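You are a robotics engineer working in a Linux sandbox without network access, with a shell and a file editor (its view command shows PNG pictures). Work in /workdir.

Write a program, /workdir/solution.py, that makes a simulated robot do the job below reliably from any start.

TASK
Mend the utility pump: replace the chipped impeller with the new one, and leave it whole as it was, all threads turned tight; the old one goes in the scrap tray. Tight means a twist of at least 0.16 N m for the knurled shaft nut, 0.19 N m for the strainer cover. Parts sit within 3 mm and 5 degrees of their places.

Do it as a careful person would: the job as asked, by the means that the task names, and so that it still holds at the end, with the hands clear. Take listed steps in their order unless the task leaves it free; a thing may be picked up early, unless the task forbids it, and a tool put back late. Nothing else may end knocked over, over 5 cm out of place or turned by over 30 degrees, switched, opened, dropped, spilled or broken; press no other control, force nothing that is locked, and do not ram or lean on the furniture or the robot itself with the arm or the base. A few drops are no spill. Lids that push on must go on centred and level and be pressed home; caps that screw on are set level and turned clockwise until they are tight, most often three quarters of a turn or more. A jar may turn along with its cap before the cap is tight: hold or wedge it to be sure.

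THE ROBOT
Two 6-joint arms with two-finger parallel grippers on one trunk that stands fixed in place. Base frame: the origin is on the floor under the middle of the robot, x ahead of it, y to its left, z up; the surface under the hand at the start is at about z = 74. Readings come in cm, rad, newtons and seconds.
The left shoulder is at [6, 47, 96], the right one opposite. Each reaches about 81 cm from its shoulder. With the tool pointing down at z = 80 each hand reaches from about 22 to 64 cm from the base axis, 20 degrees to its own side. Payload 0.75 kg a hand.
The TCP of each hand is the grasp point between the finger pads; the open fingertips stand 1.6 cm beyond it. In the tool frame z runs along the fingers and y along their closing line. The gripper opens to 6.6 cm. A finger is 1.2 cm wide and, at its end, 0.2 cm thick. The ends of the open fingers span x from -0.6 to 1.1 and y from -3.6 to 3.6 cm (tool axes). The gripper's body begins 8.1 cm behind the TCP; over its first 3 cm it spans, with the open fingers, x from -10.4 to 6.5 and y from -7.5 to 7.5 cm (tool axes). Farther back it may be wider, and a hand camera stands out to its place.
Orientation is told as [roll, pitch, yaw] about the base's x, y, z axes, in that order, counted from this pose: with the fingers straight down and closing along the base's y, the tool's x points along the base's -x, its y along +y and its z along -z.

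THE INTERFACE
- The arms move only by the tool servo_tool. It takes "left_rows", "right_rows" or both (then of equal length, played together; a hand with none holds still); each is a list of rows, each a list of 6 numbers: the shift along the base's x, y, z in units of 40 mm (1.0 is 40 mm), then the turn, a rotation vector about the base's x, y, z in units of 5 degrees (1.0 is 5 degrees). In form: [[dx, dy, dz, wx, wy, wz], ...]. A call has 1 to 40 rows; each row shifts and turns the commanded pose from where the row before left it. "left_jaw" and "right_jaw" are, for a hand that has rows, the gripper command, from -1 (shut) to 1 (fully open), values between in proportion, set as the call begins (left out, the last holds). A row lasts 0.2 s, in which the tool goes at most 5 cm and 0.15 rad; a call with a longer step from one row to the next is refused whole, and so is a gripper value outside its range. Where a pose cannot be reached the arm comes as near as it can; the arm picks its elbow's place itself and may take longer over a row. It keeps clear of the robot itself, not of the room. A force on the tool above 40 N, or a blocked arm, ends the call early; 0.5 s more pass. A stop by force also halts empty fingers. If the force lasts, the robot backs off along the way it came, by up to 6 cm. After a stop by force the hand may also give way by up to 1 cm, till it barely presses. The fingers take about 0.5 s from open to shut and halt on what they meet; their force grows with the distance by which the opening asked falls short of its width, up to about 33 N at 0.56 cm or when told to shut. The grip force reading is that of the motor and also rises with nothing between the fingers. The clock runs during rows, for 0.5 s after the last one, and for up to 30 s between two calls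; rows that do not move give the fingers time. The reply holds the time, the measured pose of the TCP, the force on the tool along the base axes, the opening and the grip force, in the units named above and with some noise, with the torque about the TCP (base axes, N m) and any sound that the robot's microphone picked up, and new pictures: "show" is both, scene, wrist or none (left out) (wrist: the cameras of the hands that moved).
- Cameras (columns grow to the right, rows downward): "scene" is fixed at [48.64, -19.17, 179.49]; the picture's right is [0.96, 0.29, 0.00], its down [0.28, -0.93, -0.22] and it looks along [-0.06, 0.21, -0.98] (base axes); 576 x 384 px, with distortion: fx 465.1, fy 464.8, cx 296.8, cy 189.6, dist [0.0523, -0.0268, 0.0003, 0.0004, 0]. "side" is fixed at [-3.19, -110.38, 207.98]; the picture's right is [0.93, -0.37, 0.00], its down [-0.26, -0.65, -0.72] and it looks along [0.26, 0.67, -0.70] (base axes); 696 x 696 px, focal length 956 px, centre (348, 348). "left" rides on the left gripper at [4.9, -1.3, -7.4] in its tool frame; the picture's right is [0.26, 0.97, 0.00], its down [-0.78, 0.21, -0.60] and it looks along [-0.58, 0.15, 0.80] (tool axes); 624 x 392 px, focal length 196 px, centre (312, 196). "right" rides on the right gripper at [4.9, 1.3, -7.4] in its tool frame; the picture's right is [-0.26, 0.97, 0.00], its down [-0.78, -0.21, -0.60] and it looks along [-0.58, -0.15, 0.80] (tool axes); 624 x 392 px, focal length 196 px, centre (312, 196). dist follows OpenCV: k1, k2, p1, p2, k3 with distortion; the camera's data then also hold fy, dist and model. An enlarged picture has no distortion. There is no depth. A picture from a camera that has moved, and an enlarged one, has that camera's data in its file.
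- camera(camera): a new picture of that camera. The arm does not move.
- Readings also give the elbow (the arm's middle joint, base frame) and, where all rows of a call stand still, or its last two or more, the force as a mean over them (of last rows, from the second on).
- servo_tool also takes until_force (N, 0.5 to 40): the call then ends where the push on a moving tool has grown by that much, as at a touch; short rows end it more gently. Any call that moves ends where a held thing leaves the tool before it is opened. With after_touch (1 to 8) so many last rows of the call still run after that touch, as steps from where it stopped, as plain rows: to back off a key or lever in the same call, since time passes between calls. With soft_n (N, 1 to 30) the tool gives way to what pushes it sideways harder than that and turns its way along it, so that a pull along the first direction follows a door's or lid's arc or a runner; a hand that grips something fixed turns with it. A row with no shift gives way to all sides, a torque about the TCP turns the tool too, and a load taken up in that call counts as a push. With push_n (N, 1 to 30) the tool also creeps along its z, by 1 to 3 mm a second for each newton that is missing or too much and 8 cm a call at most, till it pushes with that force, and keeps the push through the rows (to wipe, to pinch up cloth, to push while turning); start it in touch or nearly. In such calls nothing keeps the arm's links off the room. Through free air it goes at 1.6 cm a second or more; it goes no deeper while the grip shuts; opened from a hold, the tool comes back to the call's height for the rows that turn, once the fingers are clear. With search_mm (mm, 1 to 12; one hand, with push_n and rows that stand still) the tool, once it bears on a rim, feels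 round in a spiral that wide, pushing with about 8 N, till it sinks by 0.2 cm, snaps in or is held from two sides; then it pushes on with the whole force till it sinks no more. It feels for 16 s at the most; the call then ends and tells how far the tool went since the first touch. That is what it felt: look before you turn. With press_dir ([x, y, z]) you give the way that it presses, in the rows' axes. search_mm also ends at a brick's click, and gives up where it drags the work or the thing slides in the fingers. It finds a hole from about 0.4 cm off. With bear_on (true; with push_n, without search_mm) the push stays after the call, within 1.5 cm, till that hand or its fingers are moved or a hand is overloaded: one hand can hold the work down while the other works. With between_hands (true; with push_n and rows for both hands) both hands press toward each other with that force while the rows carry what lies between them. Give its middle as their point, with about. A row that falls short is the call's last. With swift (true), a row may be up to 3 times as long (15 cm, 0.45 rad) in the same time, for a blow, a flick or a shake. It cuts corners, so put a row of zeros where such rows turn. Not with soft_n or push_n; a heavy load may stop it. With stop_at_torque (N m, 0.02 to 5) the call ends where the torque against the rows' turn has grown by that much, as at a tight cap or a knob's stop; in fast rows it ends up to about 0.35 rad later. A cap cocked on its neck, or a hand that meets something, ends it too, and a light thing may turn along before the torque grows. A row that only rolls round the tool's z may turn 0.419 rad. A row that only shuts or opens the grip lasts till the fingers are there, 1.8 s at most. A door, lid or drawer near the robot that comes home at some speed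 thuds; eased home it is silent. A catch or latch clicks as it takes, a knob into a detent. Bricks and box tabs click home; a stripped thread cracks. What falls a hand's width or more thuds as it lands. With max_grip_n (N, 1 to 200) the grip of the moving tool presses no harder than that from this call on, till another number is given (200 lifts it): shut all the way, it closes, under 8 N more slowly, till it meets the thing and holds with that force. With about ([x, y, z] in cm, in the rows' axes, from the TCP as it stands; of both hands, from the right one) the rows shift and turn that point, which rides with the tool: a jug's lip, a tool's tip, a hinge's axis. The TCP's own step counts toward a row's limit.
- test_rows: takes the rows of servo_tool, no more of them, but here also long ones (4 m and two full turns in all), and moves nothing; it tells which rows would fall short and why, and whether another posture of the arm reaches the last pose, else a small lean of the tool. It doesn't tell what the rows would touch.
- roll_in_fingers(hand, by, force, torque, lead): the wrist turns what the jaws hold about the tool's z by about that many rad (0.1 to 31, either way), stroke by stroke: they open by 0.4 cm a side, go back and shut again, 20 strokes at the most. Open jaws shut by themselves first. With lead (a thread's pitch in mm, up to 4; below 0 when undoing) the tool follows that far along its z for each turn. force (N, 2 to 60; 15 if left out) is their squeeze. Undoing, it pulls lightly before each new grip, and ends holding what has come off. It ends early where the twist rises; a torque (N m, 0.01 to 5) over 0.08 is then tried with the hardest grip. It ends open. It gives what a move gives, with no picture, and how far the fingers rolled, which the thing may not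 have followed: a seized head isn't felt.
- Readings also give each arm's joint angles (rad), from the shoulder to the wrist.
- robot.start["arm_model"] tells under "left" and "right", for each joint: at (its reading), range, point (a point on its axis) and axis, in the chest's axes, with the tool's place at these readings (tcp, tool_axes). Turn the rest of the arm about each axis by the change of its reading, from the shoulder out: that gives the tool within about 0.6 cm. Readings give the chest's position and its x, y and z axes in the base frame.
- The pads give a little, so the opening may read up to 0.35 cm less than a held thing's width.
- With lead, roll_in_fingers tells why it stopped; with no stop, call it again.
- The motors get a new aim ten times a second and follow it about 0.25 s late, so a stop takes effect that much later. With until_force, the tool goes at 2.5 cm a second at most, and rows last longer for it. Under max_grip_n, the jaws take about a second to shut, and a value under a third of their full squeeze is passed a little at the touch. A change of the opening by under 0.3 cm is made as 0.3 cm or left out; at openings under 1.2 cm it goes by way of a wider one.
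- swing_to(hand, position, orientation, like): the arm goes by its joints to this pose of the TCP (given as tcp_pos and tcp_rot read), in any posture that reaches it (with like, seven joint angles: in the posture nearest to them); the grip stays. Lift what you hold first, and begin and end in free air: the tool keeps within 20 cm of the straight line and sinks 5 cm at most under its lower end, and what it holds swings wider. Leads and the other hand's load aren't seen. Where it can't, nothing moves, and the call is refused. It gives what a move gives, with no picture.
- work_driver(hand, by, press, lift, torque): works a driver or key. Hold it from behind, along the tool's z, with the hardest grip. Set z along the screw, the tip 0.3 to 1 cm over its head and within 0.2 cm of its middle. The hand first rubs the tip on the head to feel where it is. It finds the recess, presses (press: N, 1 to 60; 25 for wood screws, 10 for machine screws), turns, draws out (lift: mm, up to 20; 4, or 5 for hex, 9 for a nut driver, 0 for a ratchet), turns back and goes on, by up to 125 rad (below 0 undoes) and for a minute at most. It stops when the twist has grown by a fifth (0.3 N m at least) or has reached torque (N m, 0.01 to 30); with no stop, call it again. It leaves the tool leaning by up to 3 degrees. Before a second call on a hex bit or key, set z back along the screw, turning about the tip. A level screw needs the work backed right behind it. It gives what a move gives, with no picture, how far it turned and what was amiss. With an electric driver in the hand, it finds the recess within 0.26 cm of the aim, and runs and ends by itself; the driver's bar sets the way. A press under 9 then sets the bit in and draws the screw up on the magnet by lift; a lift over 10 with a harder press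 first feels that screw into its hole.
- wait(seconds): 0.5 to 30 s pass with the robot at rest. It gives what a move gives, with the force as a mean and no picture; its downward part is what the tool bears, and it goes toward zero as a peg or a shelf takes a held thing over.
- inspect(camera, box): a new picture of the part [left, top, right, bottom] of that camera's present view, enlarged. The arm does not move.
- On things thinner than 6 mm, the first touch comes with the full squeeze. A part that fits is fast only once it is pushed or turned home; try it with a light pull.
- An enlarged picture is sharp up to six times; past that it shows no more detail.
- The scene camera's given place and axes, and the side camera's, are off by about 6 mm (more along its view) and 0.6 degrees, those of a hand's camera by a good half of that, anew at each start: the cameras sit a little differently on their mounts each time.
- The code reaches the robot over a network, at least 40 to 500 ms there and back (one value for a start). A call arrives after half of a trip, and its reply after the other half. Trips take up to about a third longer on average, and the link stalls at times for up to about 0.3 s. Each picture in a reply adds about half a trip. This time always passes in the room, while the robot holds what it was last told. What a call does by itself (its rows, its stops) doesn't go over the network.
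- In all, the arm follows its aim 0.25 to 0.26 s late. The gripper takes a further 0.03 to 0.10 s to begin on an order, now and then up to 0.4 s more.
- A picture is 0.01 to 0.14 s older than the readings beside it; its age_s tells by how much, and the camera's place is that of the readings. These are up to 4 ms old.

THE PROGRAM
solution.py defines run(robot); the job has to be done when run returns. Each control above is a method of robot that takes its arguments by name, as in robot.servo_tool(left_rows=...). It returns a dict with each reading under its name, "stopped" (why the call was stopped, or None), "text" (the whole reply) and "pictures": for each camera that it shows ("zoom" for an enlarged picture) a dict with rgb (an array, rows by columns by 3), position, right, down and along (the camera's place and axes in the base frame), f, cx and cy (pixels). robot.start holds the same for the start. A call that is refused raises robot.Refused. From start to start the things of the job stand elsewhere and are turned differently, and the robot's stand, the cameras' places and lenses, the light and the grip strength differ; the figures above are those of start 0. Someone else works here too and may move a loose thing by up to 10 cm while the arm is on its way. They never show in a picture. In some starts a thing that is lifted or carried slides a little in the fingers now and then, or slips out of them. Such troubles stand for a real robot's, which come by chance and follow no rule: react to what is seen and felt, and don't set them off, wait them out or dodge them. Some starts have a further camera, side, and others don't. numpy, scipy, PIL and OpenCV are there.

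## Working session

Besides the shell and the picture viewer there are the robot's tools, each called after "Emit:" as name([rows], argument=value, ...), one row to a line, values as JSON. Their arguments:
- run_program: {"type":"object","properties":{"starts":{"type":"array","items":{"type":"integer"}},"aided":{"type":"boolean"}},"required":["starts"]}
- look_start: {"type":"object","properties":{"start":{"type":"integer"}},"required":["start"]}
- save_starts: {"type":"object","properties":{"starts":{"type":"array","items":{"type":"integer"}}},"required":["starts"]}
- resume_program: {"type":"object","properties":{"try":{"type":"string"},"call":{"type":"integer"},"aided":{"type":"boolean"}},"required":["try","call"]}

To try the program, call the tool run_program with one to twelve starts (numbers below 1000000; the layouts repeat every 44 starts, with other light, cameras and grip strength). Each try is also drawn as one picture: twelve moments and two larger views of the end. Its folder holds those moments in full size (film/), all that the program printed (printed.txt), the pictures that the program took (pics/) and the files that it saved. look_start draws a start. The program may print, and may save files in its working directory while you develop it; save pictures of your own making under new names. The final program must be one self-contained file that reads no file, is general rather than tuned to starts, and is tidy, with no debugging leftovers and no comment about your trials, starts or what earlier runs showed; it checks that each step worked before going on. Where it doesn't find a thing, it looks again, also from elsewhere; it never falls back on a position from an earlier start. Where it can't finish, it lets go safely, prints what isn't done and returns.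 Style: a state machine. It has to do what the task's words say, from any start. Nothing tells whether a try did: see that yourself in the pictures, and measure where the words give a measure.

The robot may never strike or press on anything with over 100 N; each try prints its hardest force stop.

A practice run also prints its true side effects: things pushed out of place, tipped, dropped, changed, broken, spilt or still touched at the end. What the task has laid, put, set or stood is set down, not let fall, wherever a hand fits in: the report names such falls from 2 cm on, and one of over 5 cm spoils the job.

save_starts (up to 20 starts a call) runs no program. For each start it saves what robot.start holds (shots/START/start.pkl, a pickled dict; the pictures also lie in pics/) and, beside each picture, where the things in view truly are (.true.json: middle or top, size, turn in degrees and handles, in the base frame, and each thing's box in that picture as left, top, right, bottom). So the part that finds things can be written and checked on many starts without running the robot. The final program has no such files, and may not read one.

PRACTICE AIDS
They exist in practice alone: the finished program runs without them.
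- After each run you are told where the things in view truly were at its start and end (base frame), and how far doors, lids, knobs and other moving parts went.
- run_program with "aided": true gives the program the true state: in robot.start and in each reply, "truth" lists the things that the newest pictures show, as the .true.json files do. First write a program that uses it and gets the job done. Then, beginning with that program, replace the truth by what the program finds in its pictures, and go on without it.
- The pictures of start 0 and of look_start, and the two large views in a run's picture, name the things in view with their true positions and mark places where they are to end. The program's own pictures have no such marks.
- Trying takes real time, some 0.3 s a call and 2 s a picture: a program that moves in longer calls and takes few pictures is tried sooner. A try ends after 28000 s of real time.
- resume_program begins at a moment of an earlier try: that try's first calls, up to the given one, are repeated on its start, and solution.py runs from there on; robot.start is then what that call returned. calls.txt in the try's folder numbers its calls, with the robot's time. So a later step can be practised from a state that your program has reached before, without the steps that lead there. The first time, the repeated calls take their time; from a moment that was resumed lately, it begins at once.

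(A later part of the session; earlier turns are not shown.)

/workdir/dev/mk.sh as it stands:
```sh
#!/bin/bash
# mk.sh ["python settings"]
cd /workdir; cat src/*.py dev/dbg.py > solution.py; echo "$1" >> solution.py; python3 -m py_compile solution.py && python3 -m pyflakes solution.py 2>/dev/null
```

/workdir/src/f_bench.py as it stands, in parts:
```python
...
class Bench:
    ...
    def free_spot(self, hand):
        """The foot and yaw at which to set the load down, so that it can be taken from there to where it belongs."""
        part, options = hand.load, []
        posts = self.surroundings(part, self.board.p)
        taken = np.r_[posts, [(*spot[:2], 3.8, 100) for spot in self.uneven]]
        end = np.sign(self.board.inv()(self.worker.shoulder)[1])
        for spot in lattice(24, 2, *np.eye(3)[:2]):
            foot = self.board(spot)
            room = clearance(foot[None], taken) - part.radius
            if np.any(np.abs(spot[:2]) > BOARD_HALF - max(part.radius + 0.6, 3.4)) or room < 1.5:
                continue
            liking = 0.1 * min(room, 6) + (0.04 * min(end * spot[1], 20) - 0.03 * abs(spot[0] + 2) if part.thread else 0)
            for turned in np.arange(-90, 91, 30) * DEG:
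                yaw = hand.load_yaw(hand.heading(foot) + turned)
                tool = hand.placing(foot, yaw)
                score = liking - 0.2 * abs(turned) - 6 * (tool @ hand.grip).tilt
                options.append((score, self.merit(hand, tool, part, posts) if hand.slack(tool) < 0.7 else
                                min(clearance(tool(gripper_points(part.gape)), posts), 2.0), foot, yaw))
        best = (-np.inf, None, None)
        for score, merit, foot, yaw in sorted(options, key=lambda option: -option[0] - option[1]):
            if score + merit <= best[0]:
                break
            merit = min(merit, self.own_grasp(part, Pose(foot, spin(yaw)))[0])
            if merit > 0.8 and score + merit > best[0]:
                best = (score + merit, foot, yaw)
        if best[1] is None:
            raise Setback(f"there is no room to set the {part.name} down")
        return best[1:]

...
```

View /workdir/m.png

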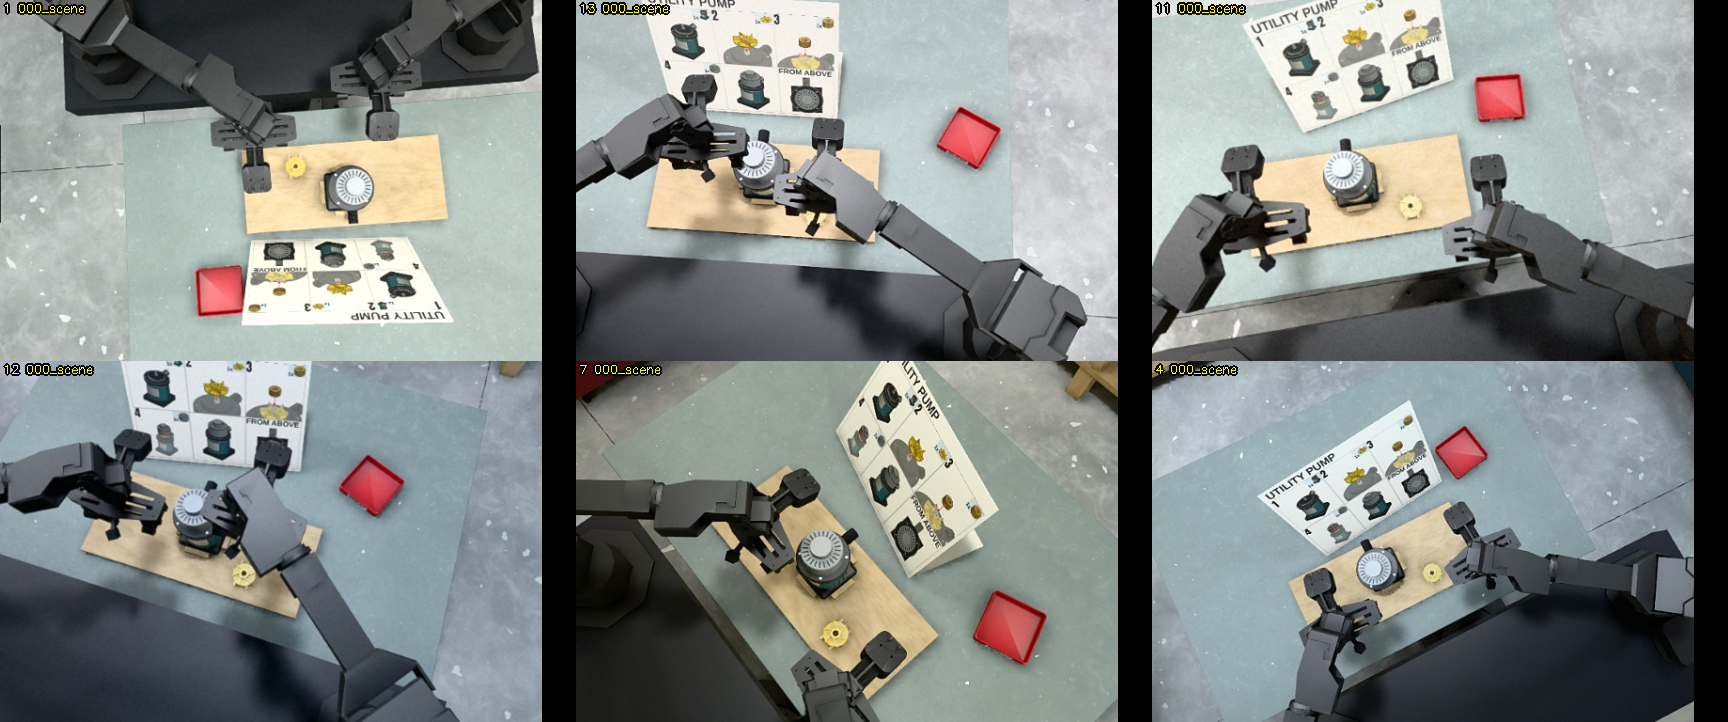

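```bash
cd /workdir && sed -i 's/max(part.radius + 0.6, 3.4)) or room < 1.5:/max(part.radius + 0.6, 3.4)) or room < 1.0:/; s/score = liking - 0.2 \* abs(turned) - 6 \* (tool @ hand.grip).tilt/score = liking - 0.2 * abs(turned) - (7 + 3 * abs(turned)) * (tool @ hand.grip).tilt/' src/f_bench.py && python3 dev/a17.py && dev/mk.sh
```

```text
0 pump [38.5 10. ] lam 15 | [-2. 20.] y0 tilt0 m2.0 y0 | [-8. 12.] y90 tilt0 m2.0 y90 | [ -8. -20.] y0 tilt5 m2.0 y-7 | new m2.0 y-91 lean0 0.3s
1 pump [43.5 10. ] lam 20 | [-2. 22.] y0 tilt0 m2.0 y0 | [-8. 12.] y60 tilt0 m2.0 y60 | [ -8. -20.] y-30 tilt10 m2.0 y-28 | new m1.9 y-91 lean0 0.3s
2 pump [38.5 10. ] lam 15 | [-2. 20.] y-0 tilt0 m2.0 y-0 | [-8. 12.] y90 tilt0 m2.0 y90 | [ -8. -20.] y0 tilt5 m2.0 y-7 | new m2.0 y-91 lean0 0.3s
3 pump [38.5 10. ] lam 15 | [-2. 22.] y-0 tilt0 m2.0 y0 | [-8. 12.] y60 tilt0 m2.0 y60 | [ -8. -20.] y-0 tilt5 m2.0 y-7 | new m2.0 y-91 lean0 0.3s
4 pump [43.5 15. ] lam 20 | [-2. 22.] y-0 tilt0 m2.0 y-0 | [-8. 12.] y30 tilt0 m2.0 y30 | [ -8. -20.] y-30 tilt0 m2.0 y-29 | new m2.0 y-91 lean0 0.3s
5 pump [43.5 20. ] lam 15 | [-2. 20.] y0 tilt0 m2.0 y0 | [-8. 12.] y60 tilt0 m2.0 y60 | [ -2. -22.] y-0 tilt0 m2.0 y11 | new m2.0 y-91 lean0 0.3s
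6 pump [43.5 10. ] lam 15 | [-2. 22.] y0 tilt0 m2.0 y0 | [-8. 12.] y60 tilt0 m2.0 y60 | [ -8. -20.] y-30 tilt10 m2.0 y-28 | new m2.0 y-91 lean0 0.3s
7 pump [43.5 20. ] lam 30 | [-2. 20.] y0 tilt0 m2.0 y0 | [-8. 12.] y60 tilt0 m2.0 y60 | [ -2. -22.] y-0 tilt0 m2.0 y11 | new m2.0 y-91 lean0 0.3s
8 pump [43.5 15. ] lam 15 | [-2. 20.] y-0 tilt0 m2.0 y-0 | [-8. 12.] y60 tilt0 m2.0 y60 | [ -8. -20.] y-30 tilt0 m2.0 y-29 | new m2.0 y-91 lean0 0.3s
9 pump [38.5 10. ] lam 15 | [-2. 20.] y0 tilt0 m2.0 y0 | [-8. 12.] y90 tilt0 m2.0 y90 | [ -8. -20.] y0 tilt5 m2.0 y-7 | new m2.0 y-91 lean0 0.3s
10 pump [43.5 20. ] lam 20 | [-2. 22.] y-0 tilt0 m2.0 y0 | [-8. 12.] y30 tilt0 m2.0 y30 | [ -2. -22.] y-0 tilt0 m2.0 y11 | new m2.0 y-91 lean0 0.3s
11 pump [48.5 15. ] lam 20 | [-2. 22.] y-0 tilt0 m2.0 y-0 | [-8. 12.] y30 tilt0 m2.0 y30 | [ -8. -20.] y-30 tilt5 m2.0 y-20 | new m2.0 y-91 lean0 0.3s
12 pump [38.5  0. ] lam 15 | [-2. 20.] y0 tilt0 m2.0 y0 | [ 4. 16.] y0 tilt0 m1.8 y0 | [-8. 12.] y90 tilt0 m1.6 y24 | new m1.7 y-31 lean30 0.3s
13 pump [38.5  5. ] lam 15 | [-2. 20.] y0 tilt0 m2.0 y0 | [ 4. 16.] y-0 tilt0 m1.8 y0 | [ -8. -22.] y0 tilt23 m2.0 y-4 | new m1.5 y-91 lean10 0.3s
14 pump [38.5  5. ] lam 15 | [-2. 20.] y0 tilt0 m2.0 y0 | [ 4. 16.] y-0 tilt0 m1.8 y-0 | [ -8. -22.] y-0 tilt23 m2.0 y-4 | new m1.5 y-91 lean10 0.3s
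15 pump [43.5 10. ] lam 15 | [-2. 20.] y-0 tilt0 m2.0 y-0 | [-8. 12.] y60 tilt0 m2.0 y60 | [ -8. -20.] y-30 tilt10 m2.0 y-28 | new m1.9 y-91 lean0 0.3s
16 pump [43.5 15. ] lam 15 | [-2. 22.] y0 tilt0 m2.0 y0 | [-8. 12.] y30 tilt0 m2.0 y30 | [ -8. -20.] y-30 tilt0 m2.0 y-29 | new m2.0 y-91 lean0 0.3s
17 pump [43.5 15. ] lam 15 | [-2. 20.] y0 tilt0 m2.0 y0 | [-8. 12.] y60 tilt0 m2.0 y60 | [ -8. -20.] y-30 tilt0 m2.0 y-29 | new m2.0 y-91 lean0 0.3s
18 pump [48.5 15. ] lam 15 | [-2. 20.] y-0 tilt0 m2.0 y-0 | [-8. 12.] y60 tilt0 m2.0 y60 | [ -8. -20.] y-30 tilt5 m2.0 y-20 | new m2.0 y-91 lean0 0.3s
19 pump [38.5  5. ] lam 15 | [-2. 20.] y-0 tilt0 m2.0 y0 | [ 4. 16.] y-0 tilt0 m1.8 y0 | [ -8. -22.] y0 tilt23 m2.0 y-4 | new m1.5 y-91 lean10 0.3s
```

Emit:
run_program(starts=[0], aided=true)

```text
start 0: the program ran to its end; ended at 7 s after 3 calls; force stops 0; side effects: none; picture: runs/026_start0/film.png
truly, at the start (base frame, cm): new impeller middle [31.0, -2.5, 76.9], turned -90.0 degrees; strainer cover middle [38.5, 10.0, 90.3], turned -90.0 degrees; scrap tray inside top [63.9, -21.5, 74.4], turned -91.0 degrees; utility pump middle [40.0, 10.0, 83.0], turned -90.0 degrees; pump repair board middle [36.5, 10.0, 75.5], turned -90.0 degrees; leaflet middle [65.4, 8.5, 87.3], turned -80.0 degrees
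truly, at the end (base frame, cm): new impeller middle [31.0, -2.5, 76.9], turned -90.0 degrees; strainer cover middle [38.5, 10.0, 90.3], turned -90.0 degrees; scrap tray inside top [63.9, -21.5, 74.4], turned -91.0 degrees; utility pump middle [40.0, 10.0, 83.0], turned -90.0 degrees
[0 t0 r0] survey
robot)
                          ~~~~^^^^^^^
  File "solution.py", line 1516, in run
    last, state = state, step(job, state)
                         ~~~~^^^^^^^^^^^^
  File "solution.py", line 1620, in step
    try: return _step(job,state)
                ~~~~~^^^^^^^^^^^
  File "solution.py", line 1501, in step
    action(job, part)
    ~~~~~~^^^^^^^^^^^
  File "solution.py", line 1156, in survey
    self._acquaint(hand)
    ~~~~~~~~~~~~~~^^^^^^
  File "solution.py", line 1183, in _acquaint
    self.bring(hand, hand.eased(tool_pose(self.board([x, side * y, 26]), side * yaw)))
    ~~~~~~~~~~^^^^^^^^^^^^^^^^^^^^^^^^^^^^^^^^^^^^^^^^^^^^^^^^^^^^^^^^^^^^^^^^^^^^^^^^
  File "solution.py", line 927, in bring
    self.travel(hand, target, **options)
    ~~~~~~~~~~~^^^^^^^^^^^^^^^^^^^^^^^^^
  File "solution.py", line 908, in travel
    rise = self.cleared(hand, ends[:1] + hand.way(*ends, 3.0), BOARD_Z + COVER.height + 1.5)
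  File "solution.py", line 898, in cleared
    while clearance(points + UP * rise, self.posts()) < 2.0:
          ^^^^^^^^^^^^^^^^^^^^^^^^^^^^^^^^^^^^^^^^^^^^^^^^^
ValueError: The truth value of an array with more than one element is ambiguous. Use a.any() or a.all()
```

```bash
cd /workdir && sed -i 's/while clearance(points + UP \* rise, self.posts()) < 2.0:/while clearance(points + UP * rise, self.posts()).min() < 2.0:/' src/f_bench.py && dev/mk.sh
```

```text
(no output)
```

Emit:
run_program(starts=[0], aided=true)

```text
start 0: the program ran to its end; ended at 705 s after 501 calls; force stops 2, the hardest at 46 N; side effects: none; picture: runs/027_start0/film.png
truly, at the start (base frame, cm): new impeller middle [31.0, -2.5, 76.9], turned -90.0 degrees; strainer cover middle [38.5, 10.0, 90.3], turned -90.0 degrees; scrap tray inside top [63.9, -21.5, 74.4], turned -91.0 degrees; utility pump middle [40.0, 10.0, 83.0], turned -90.0 degrees; pump repair board middle [36.5, 10.0, 75.5], turned -90.0 degrees; leaflet middle [65.4, 8.5, 87.3], turned -80.0 degrees
truly, at the end (base frame, cm): new impeller middle [30.9, -2.5, 76.9], turned -86.0 degrees; knurled shaft nut middle [28.5, 22.1, 76.0], turned 107.0 degrees; strainer cover middle [35.1, 30.4, 78.5], turned 40.0 degrees; chipped impeller middle [63.2, -21.2, 75.1], turned 145.0 degrees; scrap tray inside top [63.4, -21.7, 74.4], turned -90.0 degrees; utility pump middle [39.9, 10.1, 83.0], turned -90.0 degrees; pump repair board middle [36.5, 10.0, 75.5], turned -90.0 degrees
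[0 t0 r0] survey
[22 t23 r18] unscrew cover
[48 t71 r59] park cover
[71 t101 r93] unscrew nut
[145 t239 r234] park nut
[164 t267 r269] pull old
[182 t296 r299] pass old on
[202 t321 r327] fetch old
[228 t355 r347] scrap old
[257 t390 r376] fetch new
fetch new: the new impeller can't be seen from close by.
[275 t416 r391] re-lay new
[290 t433 r404] fetch new
fetch new: the new impeller isn't where it was.
[307 t454 r417] re-lay new
[324 t476 r432] fetch new
fetch new: the new impeller isn't where it was.
[331 t481 r436] re-lay new
re-lay new: the new impeller can't be seen from close by.
[348 t503 r452] re-lay new
re-lay new: the new impeller can't be seen from close by.
[363 t522 r464] re-lay new
re-lay new: the new impeller can't be seen from close by.
[378 t542 r476] re-lay new
[393 t561 r488] fetch new
fetch new: the new impeller can't be seen from close by.
[408 t580 r500] re-lay new
[423 t600 r512] fetch new
fetch new: the new impeller can't be seen from close by.
[438 t619 r524] re-lay new
re-lay new: the new impeller can't be seen from close by.
[453 t638 r536] re-lay new
re-lay new: the new impeller can't be seen from close by.
[468 t657 r548] re-lay new
[483 t676 r560] fetch new
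fetch new: the new impeller can't be seen from close by.
Not done: fetch new, slip new on, press new home, fetch nut, start nut, tighten nut, fetch cover, start cover, tighten cover.
```

```bash
cd /workdir && ls runs/027_start0 && sed -n 1,150p runs/027_start0/trace.txt | cut -c1-230
```

```text
calls.txt
film
film.png
log.pkl
pics
printed.txt
snap.pkl
solution.py
start.pkl
trace.txt
0 t0 STATE survey real 0
1 t3    go [1]  l [ 29.96  46.87 104.59] y-0 [-0.7  0.2] F[ 7. -1.  2.] Mz0.09 w6.59 
2 t7    go [1]  r [ 29.92 -46.75 104.52] y0 [1.1 0.3] F[6. 2. 2.] Mz-0.08 w6.59 
3 t7     find_board [36.22  9.98 75.4 ] y1 t0.0 [50 50 50 50] sh1.00
4 t9    go [1]  l [ 25.86  30.19 104.6 ] y0 [-0.1  0.1] F[-4.  5. -3.] Mz-0.08 w6.59 
5 t10    go [1]  l [ 26.2   29.93 102.  ] y0 [-0.7 -0.5] F[1. 0. 3.] Mz-0.02 w6.59 
6 t10     find_mount [ 5.09 -1.24 -7.56]
7 t10     fit_board [18 50 40 19] d[ 1.19 -0.46  0.42] [ 0.8 -3.3 -2.7] err[0.2 0.6 0.1]
8 t12    go [1]  l [ 25.41  30.23 103.69] y3 [-1.4  3.2] F[ 1. -2. -5.] Mz0.08 w6.59 
9 t14    go [1]  l [ 29.57  46.95 104.24] y0 [-1.   0.4] F[-6. -2. -4.] Mz0.1 w6.59 
10 t17    go [1]  r [ 26.02 -10.35 104.76] y0 [0.1 0.1] F[-5. -9. -4.] Mz0.06 w6.59 
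11 t18    go [1]  r [ 26.1  -10.18 102.24] y0 [ 0.6 -0.2] F[0. 1. 3.] Mz-0.01 w6.59 
12 t18     find_mount [ 4.87  1.48 -8.12]
13 t18     fit_board [19 31 41 50] d[-0.87 -2.57 -1.32] [-1.3  5.2 -4.3] err[0.2 0.4 0.1]
14 t20    go [1]  r [ 25.79  -9.16 103.69] y5 [ 1.4 -5. ] F[-2. -2. -4.] Mz0.04 w6.59 
15 t23    go [1]  r [ 29.53 -46.95 104.45] y0 [1.2 0.1] F[-6.  1. -5.] Mz-0.08 w6.59 
17 t23     fit_thing strainer cover [38.19 10.18 87.01] y1 t0.2 [139  33] sh0.98 | [38.5, 10.0, 90.3] [87.2, 93.4] y-90.0 t0
19 t23     fit_thing new impeller [30.8  -2.43 76.19] y0 t0.4 [14 14 14 14 13 14 53 29 30] sh0.96 | [31.0, -2.5, 76.9] [76.2, 77.5] y-90.0 t0
22 t23     fit_thing scrap tray [ 63.96 -21.08  74.28] y-0 t0.3 [ 0 18 18 16] sh0.68 | [63.9, -21.5, 74.4] None y-91.0 tNone
22 t23 STATE unscrew cover real 18
23 t31    go [1]  l [ 38.27  10.61 104.16] y-205 [2.1 1.2] F[-10.  11.  -6.] Mz0.08 w5.81 
24 t32    go [1]  l [38.21 10.62 95.78] y-206 [2.8 1.7] F[ 10. -10.   2.] Mz-0.08 w5.81 
25 t32     fit_board [21 26 27 36] d[-0.39 -0.55 -0.3 ] [-0.2 -0.1 -0.2] err[0.3 0.2 0.1]
27 t35    level [2]  l [38.41 10.87 96.09] y-206 [0.2 0.2] F[  8. -11.  -0.] Mz0.08 w5.81 
28 t35     fit_thing strainer cover [38.17  9.96 87.24] y1 t0.3 [117  33] sh0.97 | [38.5, 10.0, 90.3] [87.2, 93.4] y-90.0 t0
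28 t35     fit_pump [38.23  9.95 87.32] y1 t0.0 [33 16] sh0.77 [0.01 0.01 0.03]
29 t35     fit_thing strainer cover [38.16  9.95 87.23] y1 t0.3 [117  32] sh0.97 | [38.5, 10.0, 90.3] [87.2, 93.4] y-90.0 t0
29 t35     fit_pump [38.23  9.95 87.32] y1 t0.0 [35 16] sh0.80 [0.01 0.01 0.03]
29 t35    level [0]  l [38.41 10.87 96.09] y-206 [0.2 0.2] F[  8. -11.  -0.] Mz0.08 w5.81 
35 t43    settle [6] True l [38.04 10.04 93.45] y-206 [-0.9 -0.9] F[1. 0. 2.] Mz0.02 w5.81 
36 t44    grab [1] True l [38.07 10.07 93.44] y-206 [-0.9 -0.9] F[ 3. -4.  6.] Mz0.02 w4.14 | [38.5, 10.0, 90.3] [87.2, 93.4] y-90.0 t0
37 t49    roll [1]  l [38.09 10.08 93.61] y108 [-1. -2.] F[-7.  9. -1.] Mz-0.16 w4.18 | [38.5, 10.0, 90.6] [87.6, 93.7] y-137.0 t0
38 t51    let_go [1]  l [37.89 10.29 94.64] y108 [-0.1 -1. ] F[-2.  2. -4.] Mz-0.03 w5.77 
39 t55    roll [1]  l [38.18 10.37 95.51] y-205 [-0.7 -0.5] F[-5.  6. -0.] Mz0.09 w5.77 
40 t55     fit_thing strainer cover [38.16  9.96 87.58] y-1 t0.3 [111  30] sh0.96 | [38.5, 10.0, 90.6] [87.6, 93.7] y-137.0 t0
40 t55     fit_pump [38.22  9.95 87.3 ] y1 t0.1 [35 16] sh0.82 [0.01 0.01 0.03]
40 t55    level [0]  l [38.18 10.37 95.51] y-205 [-0.7 -0.5] F[-5.  6. -0.] Mz0.09 w5.77 
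44 t60    settle [4] True l [38.08 10.02 94.03] y-206 [-0.7 -0.5] F[ 4. -3.  2.] Mz-0.03 w5.77 
45 t61    grab [1] True l [38.09 10.05 94.02] y-206 [-0.6 -0.6] F[ 5. -4.  3.] Mz-0.14 w4.11 | [38.5, 10.0, 90.6] [87.6, 93.7] y-137.0 t0
46 t66    roll [1]  l [37.9  10.19 94.54] y108 [-0.5 -1.3] F[-6.  9. -2.] Mz-0.14 w4.11 | [38.3, 10.0, 91.2] [88.0, 94.4] y179.0 t2
47 t69    comes_away [1] True l [37.9  10.09 96.33] y108 [ 0.  -0.9] F[-4.  4. -5.] Mz0.01 w4.11 | [38.3, 10.0, 93.0] [89.8, 96.3] y179.0 t1
48 t71 STATE park cover real 59
48 t71    free_spot [0] ([34.02 29.96 75.4 ], -3.26)  
49 t76    go [1]  l [ 33.94  29.41 100.75] y-31 [0.2 1.4] F[ 8. -6.  0.] Mz0.11 w4.11 | [34.0, 29.2, 97.3] [94.1, 100.6] y40.0 t2
50 t77    go [1]  l [33.89 29.55 95.58] y-32 [-0.2  0.5] F[-0.  0.  4.] Mz-0.04 w4.11 | [33.9, 29.3, 92.2] [88.9, 95.4] y40.0 t1
51 t77     fit_board [ 0 23 42 12] d[0.15 0.58 0.08] [ 0.4  0.1 -0.4] err[0.6 0.8 0.1]
52 t78    go [1]  l [33.57 29.41 87.12] y-32 [-0.2  0.3] F[0. 1. 2.] Mz-0.05 w4.11 | [34.0, 29.7, 83.9] [80.6, 87.2] y40.0 t2
53 t78     fit_thing strainer cover [33.52 29.64 80.77] y175 t1.8 [72 23] sh0.95 | [34.0, 29.7, 83.9] [80.6, 87.2] y40.0 t2
54 t80    level [1]  l [33.66 29.4  86.95] y-33 [-1.3  0.4] F[ 2. -2.  2.] Mz0.03 w4.11 | [34.1, 29.6, 83.8] [80.6, 86.9] y39.0 t1
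67 t95   STOP stopped in row 3 (left hand): the force on the tool passed its limit at 46 N (the readings are from after the 
70 t98    lower [16] -0.36 l [34.4  29.75 81.39] y-33 [-2.5 -1.6] F[-4.  1.  8.] Mz0.13 w4.07 | [34.9, 30.0, 78.5] [75.4, 81.6] y41.0 t0
71 t101    let_go [1]  l [33.94 29.92 84.55] y-33 [-1.9 -0.3] F[ 0. -1. -6.] Mz0.02 w5.77 
71 t101 STATE unscrew nut real 93
72 t102    go [1]  l [33.84 30.02 94.27] y-33 [-1.3  0.4] F[ 0. -2. -5.] Mz0.09 w3.59 
73 t108    go [1]  l [38.44 10.22 94.39] y-206 [1.1 1.7] F[-7. 10. -2.] Mz0.11 w3.59 
74 t108     fit_board [22 23 25 36] d[-0.28 -0.62 -0.23] [-0.5 -0.2  0.4] err[0.3 0.2 0.1]
76 t110    level [2]  l [39.05 10.45 93.75] y-206 [0.3 0.1] F[ 10. -11.  -1.] Mz0.04 w3.59 
77 t110     fit_thing shaft nut [38.16  9.92 89.64] y1 t0.7 [36 11 24 18] sh0.77 | [38.5, 10.0, 90.1] [89.5, 90.7] y-90.0 t0
77 t110     fit_pump [38.24  9.93 87.25] y1 t0.2 [68 19] sh0.85 [0.01 0.01 0.01]
78 t110     fit_thing shaft nut [38.14  9.9  89.62] y1 t1.0 [34 11 21 17] sh0.72 | [38.5, 10.0, 90.1] [89.5, 90.7] y-90.0 t0
78 t110     fit_pump [38.24  9.93 87.25] y1 t0.2 [67 19] sh0.84 [0.01 0.01 0.01]
78 t110    level [0]  l [39.05 10.45 93.75] y-206 [0.3 0.1] F[ 10. -11.  -1.] Mz0.04 w3.59 
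83 t117    settle [5] True l [38.06  9.94 91.67] y-206 [-0.3 -0.4] F[ 4. -4.  2.] Mz-0.11 w3.59 
84 t118    grab [1] True l [38.05 10.02 91.54] y-206 [-0.3 -0.6] F[ 7. -8.  4.] Mz0.01 w2.15 | [38.5, 10.0, 90.1] [89.5, 90.7] y-90.0 t0
85 t123    roll [1]  l [38.1   9.99 91.65] y107 [ 0.2 -1.4] F[-1.  5. -1.] Mz-0.15 w2.07 | [38.5, 10.0, 90.2] [89.6, 90.8] y-145.0 t0
86 t126    let_go [1]  l [37.74 10.22 92.57] y108 [1.3 0. ] F[ 1. -0. -5.] Mz-0.04 w3.59 
87 t129    roll [1]  l [37.62  9.99 93.61] y-206 [-0.1 -0.2] F[-7.  8. -2.] Mz0.08 w3.59 
88 t129     fit_thing shaft nut [38.16  9.9  89.76] y1 t0.7 [37  9 21 12] sh0.68 | [38.5, 10.0, 90.2] [89.6, 90.8] y-144.0 t0
88 t129     fit_pump [38.2   9.91 87.25] y1 t0.2 [72 27] sh0.88 [0.01 0.01 0.01]
88 t129    level [0]  l [37.62  9.99 93.61] y-206 [-0.1 -0.2] F[-7.  8. -2.] Mz0.08 w3.59 
93 t135    settle [5] True l [38.02  9.99 91.81] y-206 [-0.7 -0.7] F[ 1. -2.  2.] Mz0.1 w3.59 
94 t136    grab [1] True l [38.05 10.01 91.78] y-206 [-0.7 -0.7] F[ 1. -4.  4.] Mz0.09 w2.15 | [38.5, 10.0, 90.2] [89.6, 90.8] y-145.0 t0
95 t142    roll [1]  l [38.1  10.09 91.8 ] y108 [-0.3 -1.3] F[-1.  2.  2.] Mz-0.16 w2.11 | [38.5, 10.0, 90.4] [89.8, 91.0] y177.0 t0
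96 t144    let_go [1]  l [38.01 10.29 92.87] y108 [ 1.  -0.4] F[-3.  3. -3.] Mz-0.05 w3.63 
97 t147    roll [1]  l [38.07 10.29 93.5 ] y-206 [-0.4 -0.3] F[-6.  6. -1.] Mz0.06 w3.63 
98 t147     fit_thing shaft nut [38.14  9.97 89.86] y1 t0.5 [34 18 14 17] sh0.72 | [38.5, 10.0, 90.4] [89.8, 91.0] y177.0 t0
98 t147     fit_pump [38.22  9.98 87.25] y1 t0.2 [71 23] sh0.87 [0.01 0.01 0.01]
98 t147    level [0]  l [38.07 10.29 93.5 ] y-206 [-0.4 -0.3] F[-6.  6. -1.] Mz0.06 w3.63 
103 t153    settle [5] True l [37.95 10.06 91.62] y-206 [-0.6 -0.5] F[-1.  2.  2.] Mz-0.11 w3.63 
104 t155    grab [1] True l [37.97 10.07 91.61] y-206 [-0.7 -0.6] F[ 3. -2.  4.] Mz-0.07 w2.18 | [38.5, 10.0, 90.4] [89.8, 91.0] y177.0 t0
105 t160    roll [1]  l [38.04 10.14 91.7 ] y108 [ 0.2 -1.5] F[-3.  6.  1.] Mz-0.13 w2.15 | [38.5, 10.0, 90.5] [89.9, 91.1] y136.0 t0
106 t162    let_go [1]  l [37.76 10.25 92.52] y108 [ 1.  -0.4] F[-1.  2. -4.] Mz0.0 w3.55 
107 t166    roll [1]  l [37.5   9.96 93.31] y-206 [-0.3 -0.2] F[-5.  4. -1.] Mz0.06 w3.55 
108 t166     fit_thing shaft nut [38.15  9.95 89.97] y1 t0.6 [36 14 19 19] sh0.76 | [38.5, 10.0, 90.5] [89.9, 91.1] y136.0 t0
108 t166     fit_pump [38.2   9.95 87.25] y1 t0.1 [72 24] sh0.86 [0.01 0.01 0.01]
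108 t166    level [0]  l [37.5   9.96 93.31] y-206 [-0.3 -0.2] F[-5.  4. -1.] Mz0.06 w3.55 
115 t174    settle [7] True l [38.14 10.13 91.95] y-206 [-0.5 -0.3] F[-8.  8. -1.] Mz-0.08 w3.55 
116 t175    grab [1] True l [38.08 10.03 91.96] y-206 [-0.4 -0.3] F[-7.  9. -0.] Mz-0.09 w2.18 | [38.5, 10.0, 90.5] [89.9, 91.1] y136.0 t0
117 t180    roll [1]  l [38.1  10.04 92.02] y107 [ 0.3 -1.1] F[-7.  9.  0.] Mz-0.17 w2.18 | [38.5, 10.0, 90.6] [90.0, 91.2] y91.0 t0
118 t182    let_go [1]  l [37.9  10.14 92.74] y108 [ 1.2 -0.1] F[-1.  1. -4.] Mz-0.06 w3.59 
119 t186    roll [1]  l [37.91  9.94 93.95] y-206 [-0.3 -0.3] F[-7.  8. -1.] Mz0.12 w3.59 
120 t186     fit_thing shaft nut [38.16  9.93 90.16] y1 t0.5 [37 19 13 15] sh0.72 | [38.5, 10.0, 90.6] [90.0, 91.2] y91.0 t0
120 t186     fit_pump [38.2   9.95 87.26] y1 t0.2 [72 22] sh0.85 [0.01 0.01 0.01]
120 t186    level [0]  l [37.91  9.94 93.95] y-206 [-0.3 -0.3] F[-7.  8. -1.] Mz0.12 w3.59 
122 t189    settle [2] True l [38.05 10.01 92.17] y-206 [-0.8 -0.6] F[ 1. -2.  3.] Mz0.02 w3.59 
123 t190    grab [1] True l [38.09 10.03 92.12] y-206 [-0.7 -0.7] F[ 2. -4.  6.] Mz0.09 w2.15 | [38.5, 10.0, 90.6] [90.0, 91.2] y90.0 t0
124 t196    roll [1]  l [38.1  10.02 92.13] y107 [-0.1 -1.4] F[-5.  7. -0.] Mz-0.13 w2.07 | [38.5, 10.0, 90.7] [90.1, 91.3] y36.0 t0
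125 t198    comes_away [1] False l [38.02 10.09 92.14] y108 [ 0.3 -0.7] F[-5.  5. -7.] Mz-0.12 w2.07 | [38.4, 10.1, 90.7] [90.1, 91.3] y36.0 t0
126 t200    let_go [1]  l [37.91 10.21 93.46] y108 [1.3 0.1] F[ 1. -0. -6.] Mz-0.12 w3.59 
127 t204    roll [1]  l [37.98 10.22 94.66] y-205 [-0.2 -0.2] F[-7.  9. -2.] Mz0.09 w3.59 
128 t204     fit_thing shaft nut [38.08 10.03 90.24] y-0 t0.1 [29 16 15 11] sh0.61 | [38.4, 10.1, 90.7] [90.1, 91.3] y36.0 t0
128 t204     fit_pump [38.14 10.05 87.27] y1 t0.2 [71 30] sh0.89 [0.01 0.01 0.01]
128 t204    level [0]  l [37.98 10.22 94.66] y-205 [-0.2 -0.2] F[-7.  9. -2.] Mz0.09 w3.59 
132 t210    settle [4] True l [38.05 10.13 91.95] y-205 [-0.8 -0.6] F[ 2. -1.  3.] Mz-0.01 w3.59 
133 t211    grab [1] True l [38.04 10.09 91.95] y-205 [-0.8 -0.6] F[ 2. -4.  5.] Mz0.05 w2.15 | [38.4, 10.1, 90.7] [90.1, 91.3] y35.0 t0
134 t216    roll [1]  l [38.   10.09 91.99] y108 [-0.3 -1.5] F[-3.  5. -1.] Mz-0.14 w2.11 | [38.4, 10.1, 90.8] [90.2, 91.4] y-2.0 t0
135 t219    comes_away [1] False l [37.96 10.11 92.02] y108 [-0.1 -1.1] F[-1.  3. -6.] Mz-0.15 w2.07 | [38.4, 10.1, 90.8] [90.2, 91.4] y-2.0 t0
136 t221    let_go [1]  l [37.88 10.26 93.49] y108 [ 1.1 -0. ] F[ 2. -1. -3.] Mz0.06 w3.59 
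137 t224    roll [1]  l [37.84 10.33 94.36] y-206 [-0.3 -0.5] F[-6.  7. -2.] Mz0.08 w3.59 
138 t224     fit_thing shaft nut [38.09 10.04 90.35] y-0 t0.3 [37 23 14 17] sh0.78 | [38.4, 10.1, 90.8] [90.2, 91.4] y0.0 t0
138 t224     fit_pump [38.14 10.05 87.26] y1 t0.2 [71 22] sh0.82 [0.01 0.01 0.01]
138 t224    level [0]  l [37.84 10.33 94.36] y-206 [-0.3 -0.5] F[-6.  7. -2.] Mz0.08 w3.59 
141 t229    settle [3] True l [38.02 10.12 92.28] y-206 [-0.9 -0.9] F[ 0. -1.  2.] Mz0.08 w3.59 
142 t230    grab [1] True l [37.99 10.11 92.24] y-206 [-0.9 -0.9] F[ 4. -4.  6.] Mz0.0 w2.15 | [38.4, 10.1, 90.8] [90.2, 91.4] y0.0 t0
143 t235    roll [1]  l [37.99 10.16 92.25] y108 [-0.2 -1.3] F[0. 1. 4.] Mz-0.13 w2.07 | [38.4, 10.1, 90.9] [90.3, 91.5] y-38.0 t1
144 t238    comes_away [1] True l [37.82 10.32 93.43] y108 [ 0.8 -0.3] F[-2.  2. -4.] Mz0.03 w2.07 | [38.2, 10.3, 92.1] [91.5, 92.7] y-37.0 t1
145 t239 STATE park nut real 234
145 t239    free_spot [0] ([28.1 21.9 75.4], -4.60)  
146 t246    go [1]  l [28.26 21.3  96.28] y-108 [ 1. -0.] F[ 6. -9. -0.] Mz0.08 w2.07 | [28.5, 21.3, 94.9] [94.2, 95.5] y107.0 t2
147 t247    go [1]  l [28.19 21.46 91.27] y-109 [ 0.  -0.7] F[-1.  0.  3.] Mz-0.05 w2.07 | [28.5, 21.5, 89.9] [89.3, 90.5] y107.0 t2
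148 t247     fit_board [20  0 38 12] d[-0.15 -0.14  0.11] [-0.4 -0.1 -0.7] err[0.3 0.7 0.1]
149 t249    go [1]  l [28.22 21.48 82.61] y-108 [ 0.4 -0.6] F[-0. -0.  3.] Mz0.03 w2.07 | [28.6, 21.6, 81.2] [80.6, 81.9] y107.0 t3
150 t249     fit_thing shaft nut [28.31 21.54 80.8 ] y97 t2.0 [38 21 22 20] sh0.94 | [28.6, 21.6, 81.2] [80.6, 81.9] y107.0 t2
151 t250    level [1]  l [27.98 21.45 82.55] y-109 [-0.5  0.9] F[-3.  2.  2.] Mz0.05 w2.07 | [28.3, 21.5, 81.2] [80.6, 81.8] y106.0 t1
161 t262   STOP stopped in row 2 (left hand): the force on the tool passed its limit at 40 N (the readings are from after the 
163 t264    lower [12] -0.10 l [28.11 21.97 77.12] y-108 [-0.1  1.1] F[ 2. -3.  1.] Mz-0.08 w2.07 | [28.5, 22.1, 76.0] [75.4, 76.6] y107.0 t0
164 t267    let_go [1]  l [27.69 22.42 80.52] y-109 [0.9 2. ] F[-1. -1. -6.] Mz0.02 w3.59 
164 t267 STATE pull old real 269
165 t269    go [1]  l [27.5  22.57 93.86] y-108 [1.6 2.9] F[ 1. -0. -5.] Mz0.0 w6.59 
166 t272    go [1]  l [38.48 10.03 94.06] y-49 [1.  0.2] F[-7. 10. -2.] Mz-0.08 w6.59 
167 t272    go [1]  l [38.68  9.81 93.53] y-49 [ 0.5 -0.3] F[ 2. -1.  4.] Mz-0.06 w6.59 
168 t272     fit_board [35  1 21  7] d[-0.04 -0.08  0.03] [0.1 0.2 0.7] err[0.2 0.4 0.1]
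169 t274    level [1]  l [38.57  9.96 93.34] y-49 [ 0.7 -0.1] F[-4.  6.  0.] Mz-0.09 w6.59 
170 t274     fit_thing chipped impeller [38.12 10.08 88.35] y0 t0.3 [ 2 14  3 14 14 13 50 27 21] sh0.77 | [38.4, 10.1, 88.9] [88.2, 89.5] y-90.0 t0
170 t274     fit_pump [38.08 10.12 87.21] y1 t0.0 [80 30] sh0.90 [0.01 0.01 0.01]
171 t275    roll [1]  l [38.46 10.02 93.21] y-30 [1.  0.3] F[-6.  7. -1.] Mz-0.08 w6.59 
172 t275     fit_thing chipped impeller [38.1  10.13 88.33] y1 t0.3 [ 1 12  0 14 14  1 49 26 23] sh0.69 | [38.4, 10.1, 88.9] [88.2, 89.5] y-90.0 t0
172 t275     fit_pump [38.06 10.15 87.18] y1 t0.1 [81 29] sh0.90 [0.01 0.01 0.01]
172 t275    level [0]  l [38.46 10.02 93.21] y-30 [1.  0.3] F[-6.  7. -1.] Mz-0.08 w6.59 
176 t281    settle [4] True l [38.3   9.87 90.2 ] y-30 [0.7 0. ] F[0. 2. 2.] Mz-0.08 w6.59 
177 t282    grab [1] True l [38.35  9.9  90.19] y-30 [ 0.8 -0.2] F[ 1. -0.  6.] Mz0.02 w5.48 | [38.4, 10.1, 88.9] [88.2, 89.5] y-90.0 t0
178 t286    wiggle [1]  l [38.25  9.96 90.47] y-31 [1.2 0.5] F[ -3.   6. -14.] Mz-0.14 w5.48 | [38.4, 10.1, 89.1] [88.4, 89.8] y-91.0 t0
179 t290    wiggle [1]  l [38.24  9.96 90.89] y-31 [1.6 0.9] F[  1.  -1. -12.] Mz-0.08 w5.48 | [38.4, 10.1, 89.5] [88.8, 90.3] y-92.0 t1
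180 t294    wiggle [1]  l [38.14 10.08 93.67] y-31 [2.  1.2] F[ 1. -0. -5.] Mz-0.11 w5.48 | [38.2, 10.2, 92.3] [91.6, 93.0] y-92.0 t1
181 t294     fit_thing chipped impeller [37.92 10.26 91.76] y-2 t1.3 [ 1 11  5 14 11  1 44 27 30] sh0.72 | [38.2, 10.2, 92.3] [91.6, 93.0] y-92.0 t1
181 t294     fit_pump [38.06 10.14 87.17] y1 t0.1 [53 15] sh0.96 [0.01 0.01 0.02]
182 t296 STATE pass old on real 299
182 t296    free_spot [0] ([ 28.42 -10.1   75.4 ], -1.21)  
183 t299    go [1]  l [28.22 -9.95 95.92] y-98 [-10.5  -7. ] F[-5. 15. -3.] Mz0.05 w5.48 | [29.1, -9.7, 94.6] [93.3, 95.8] y-161.0 t12
184 t300    go [1]  l [ 28.34 -10.11  90.4 ] y-99 [-7.3 -5.6] F[-0.  0.  1.] Mz-0.07 w5.48 | [29.2, -9.9, 89.1] [88.0, 90.2] y-161.0 t9
```

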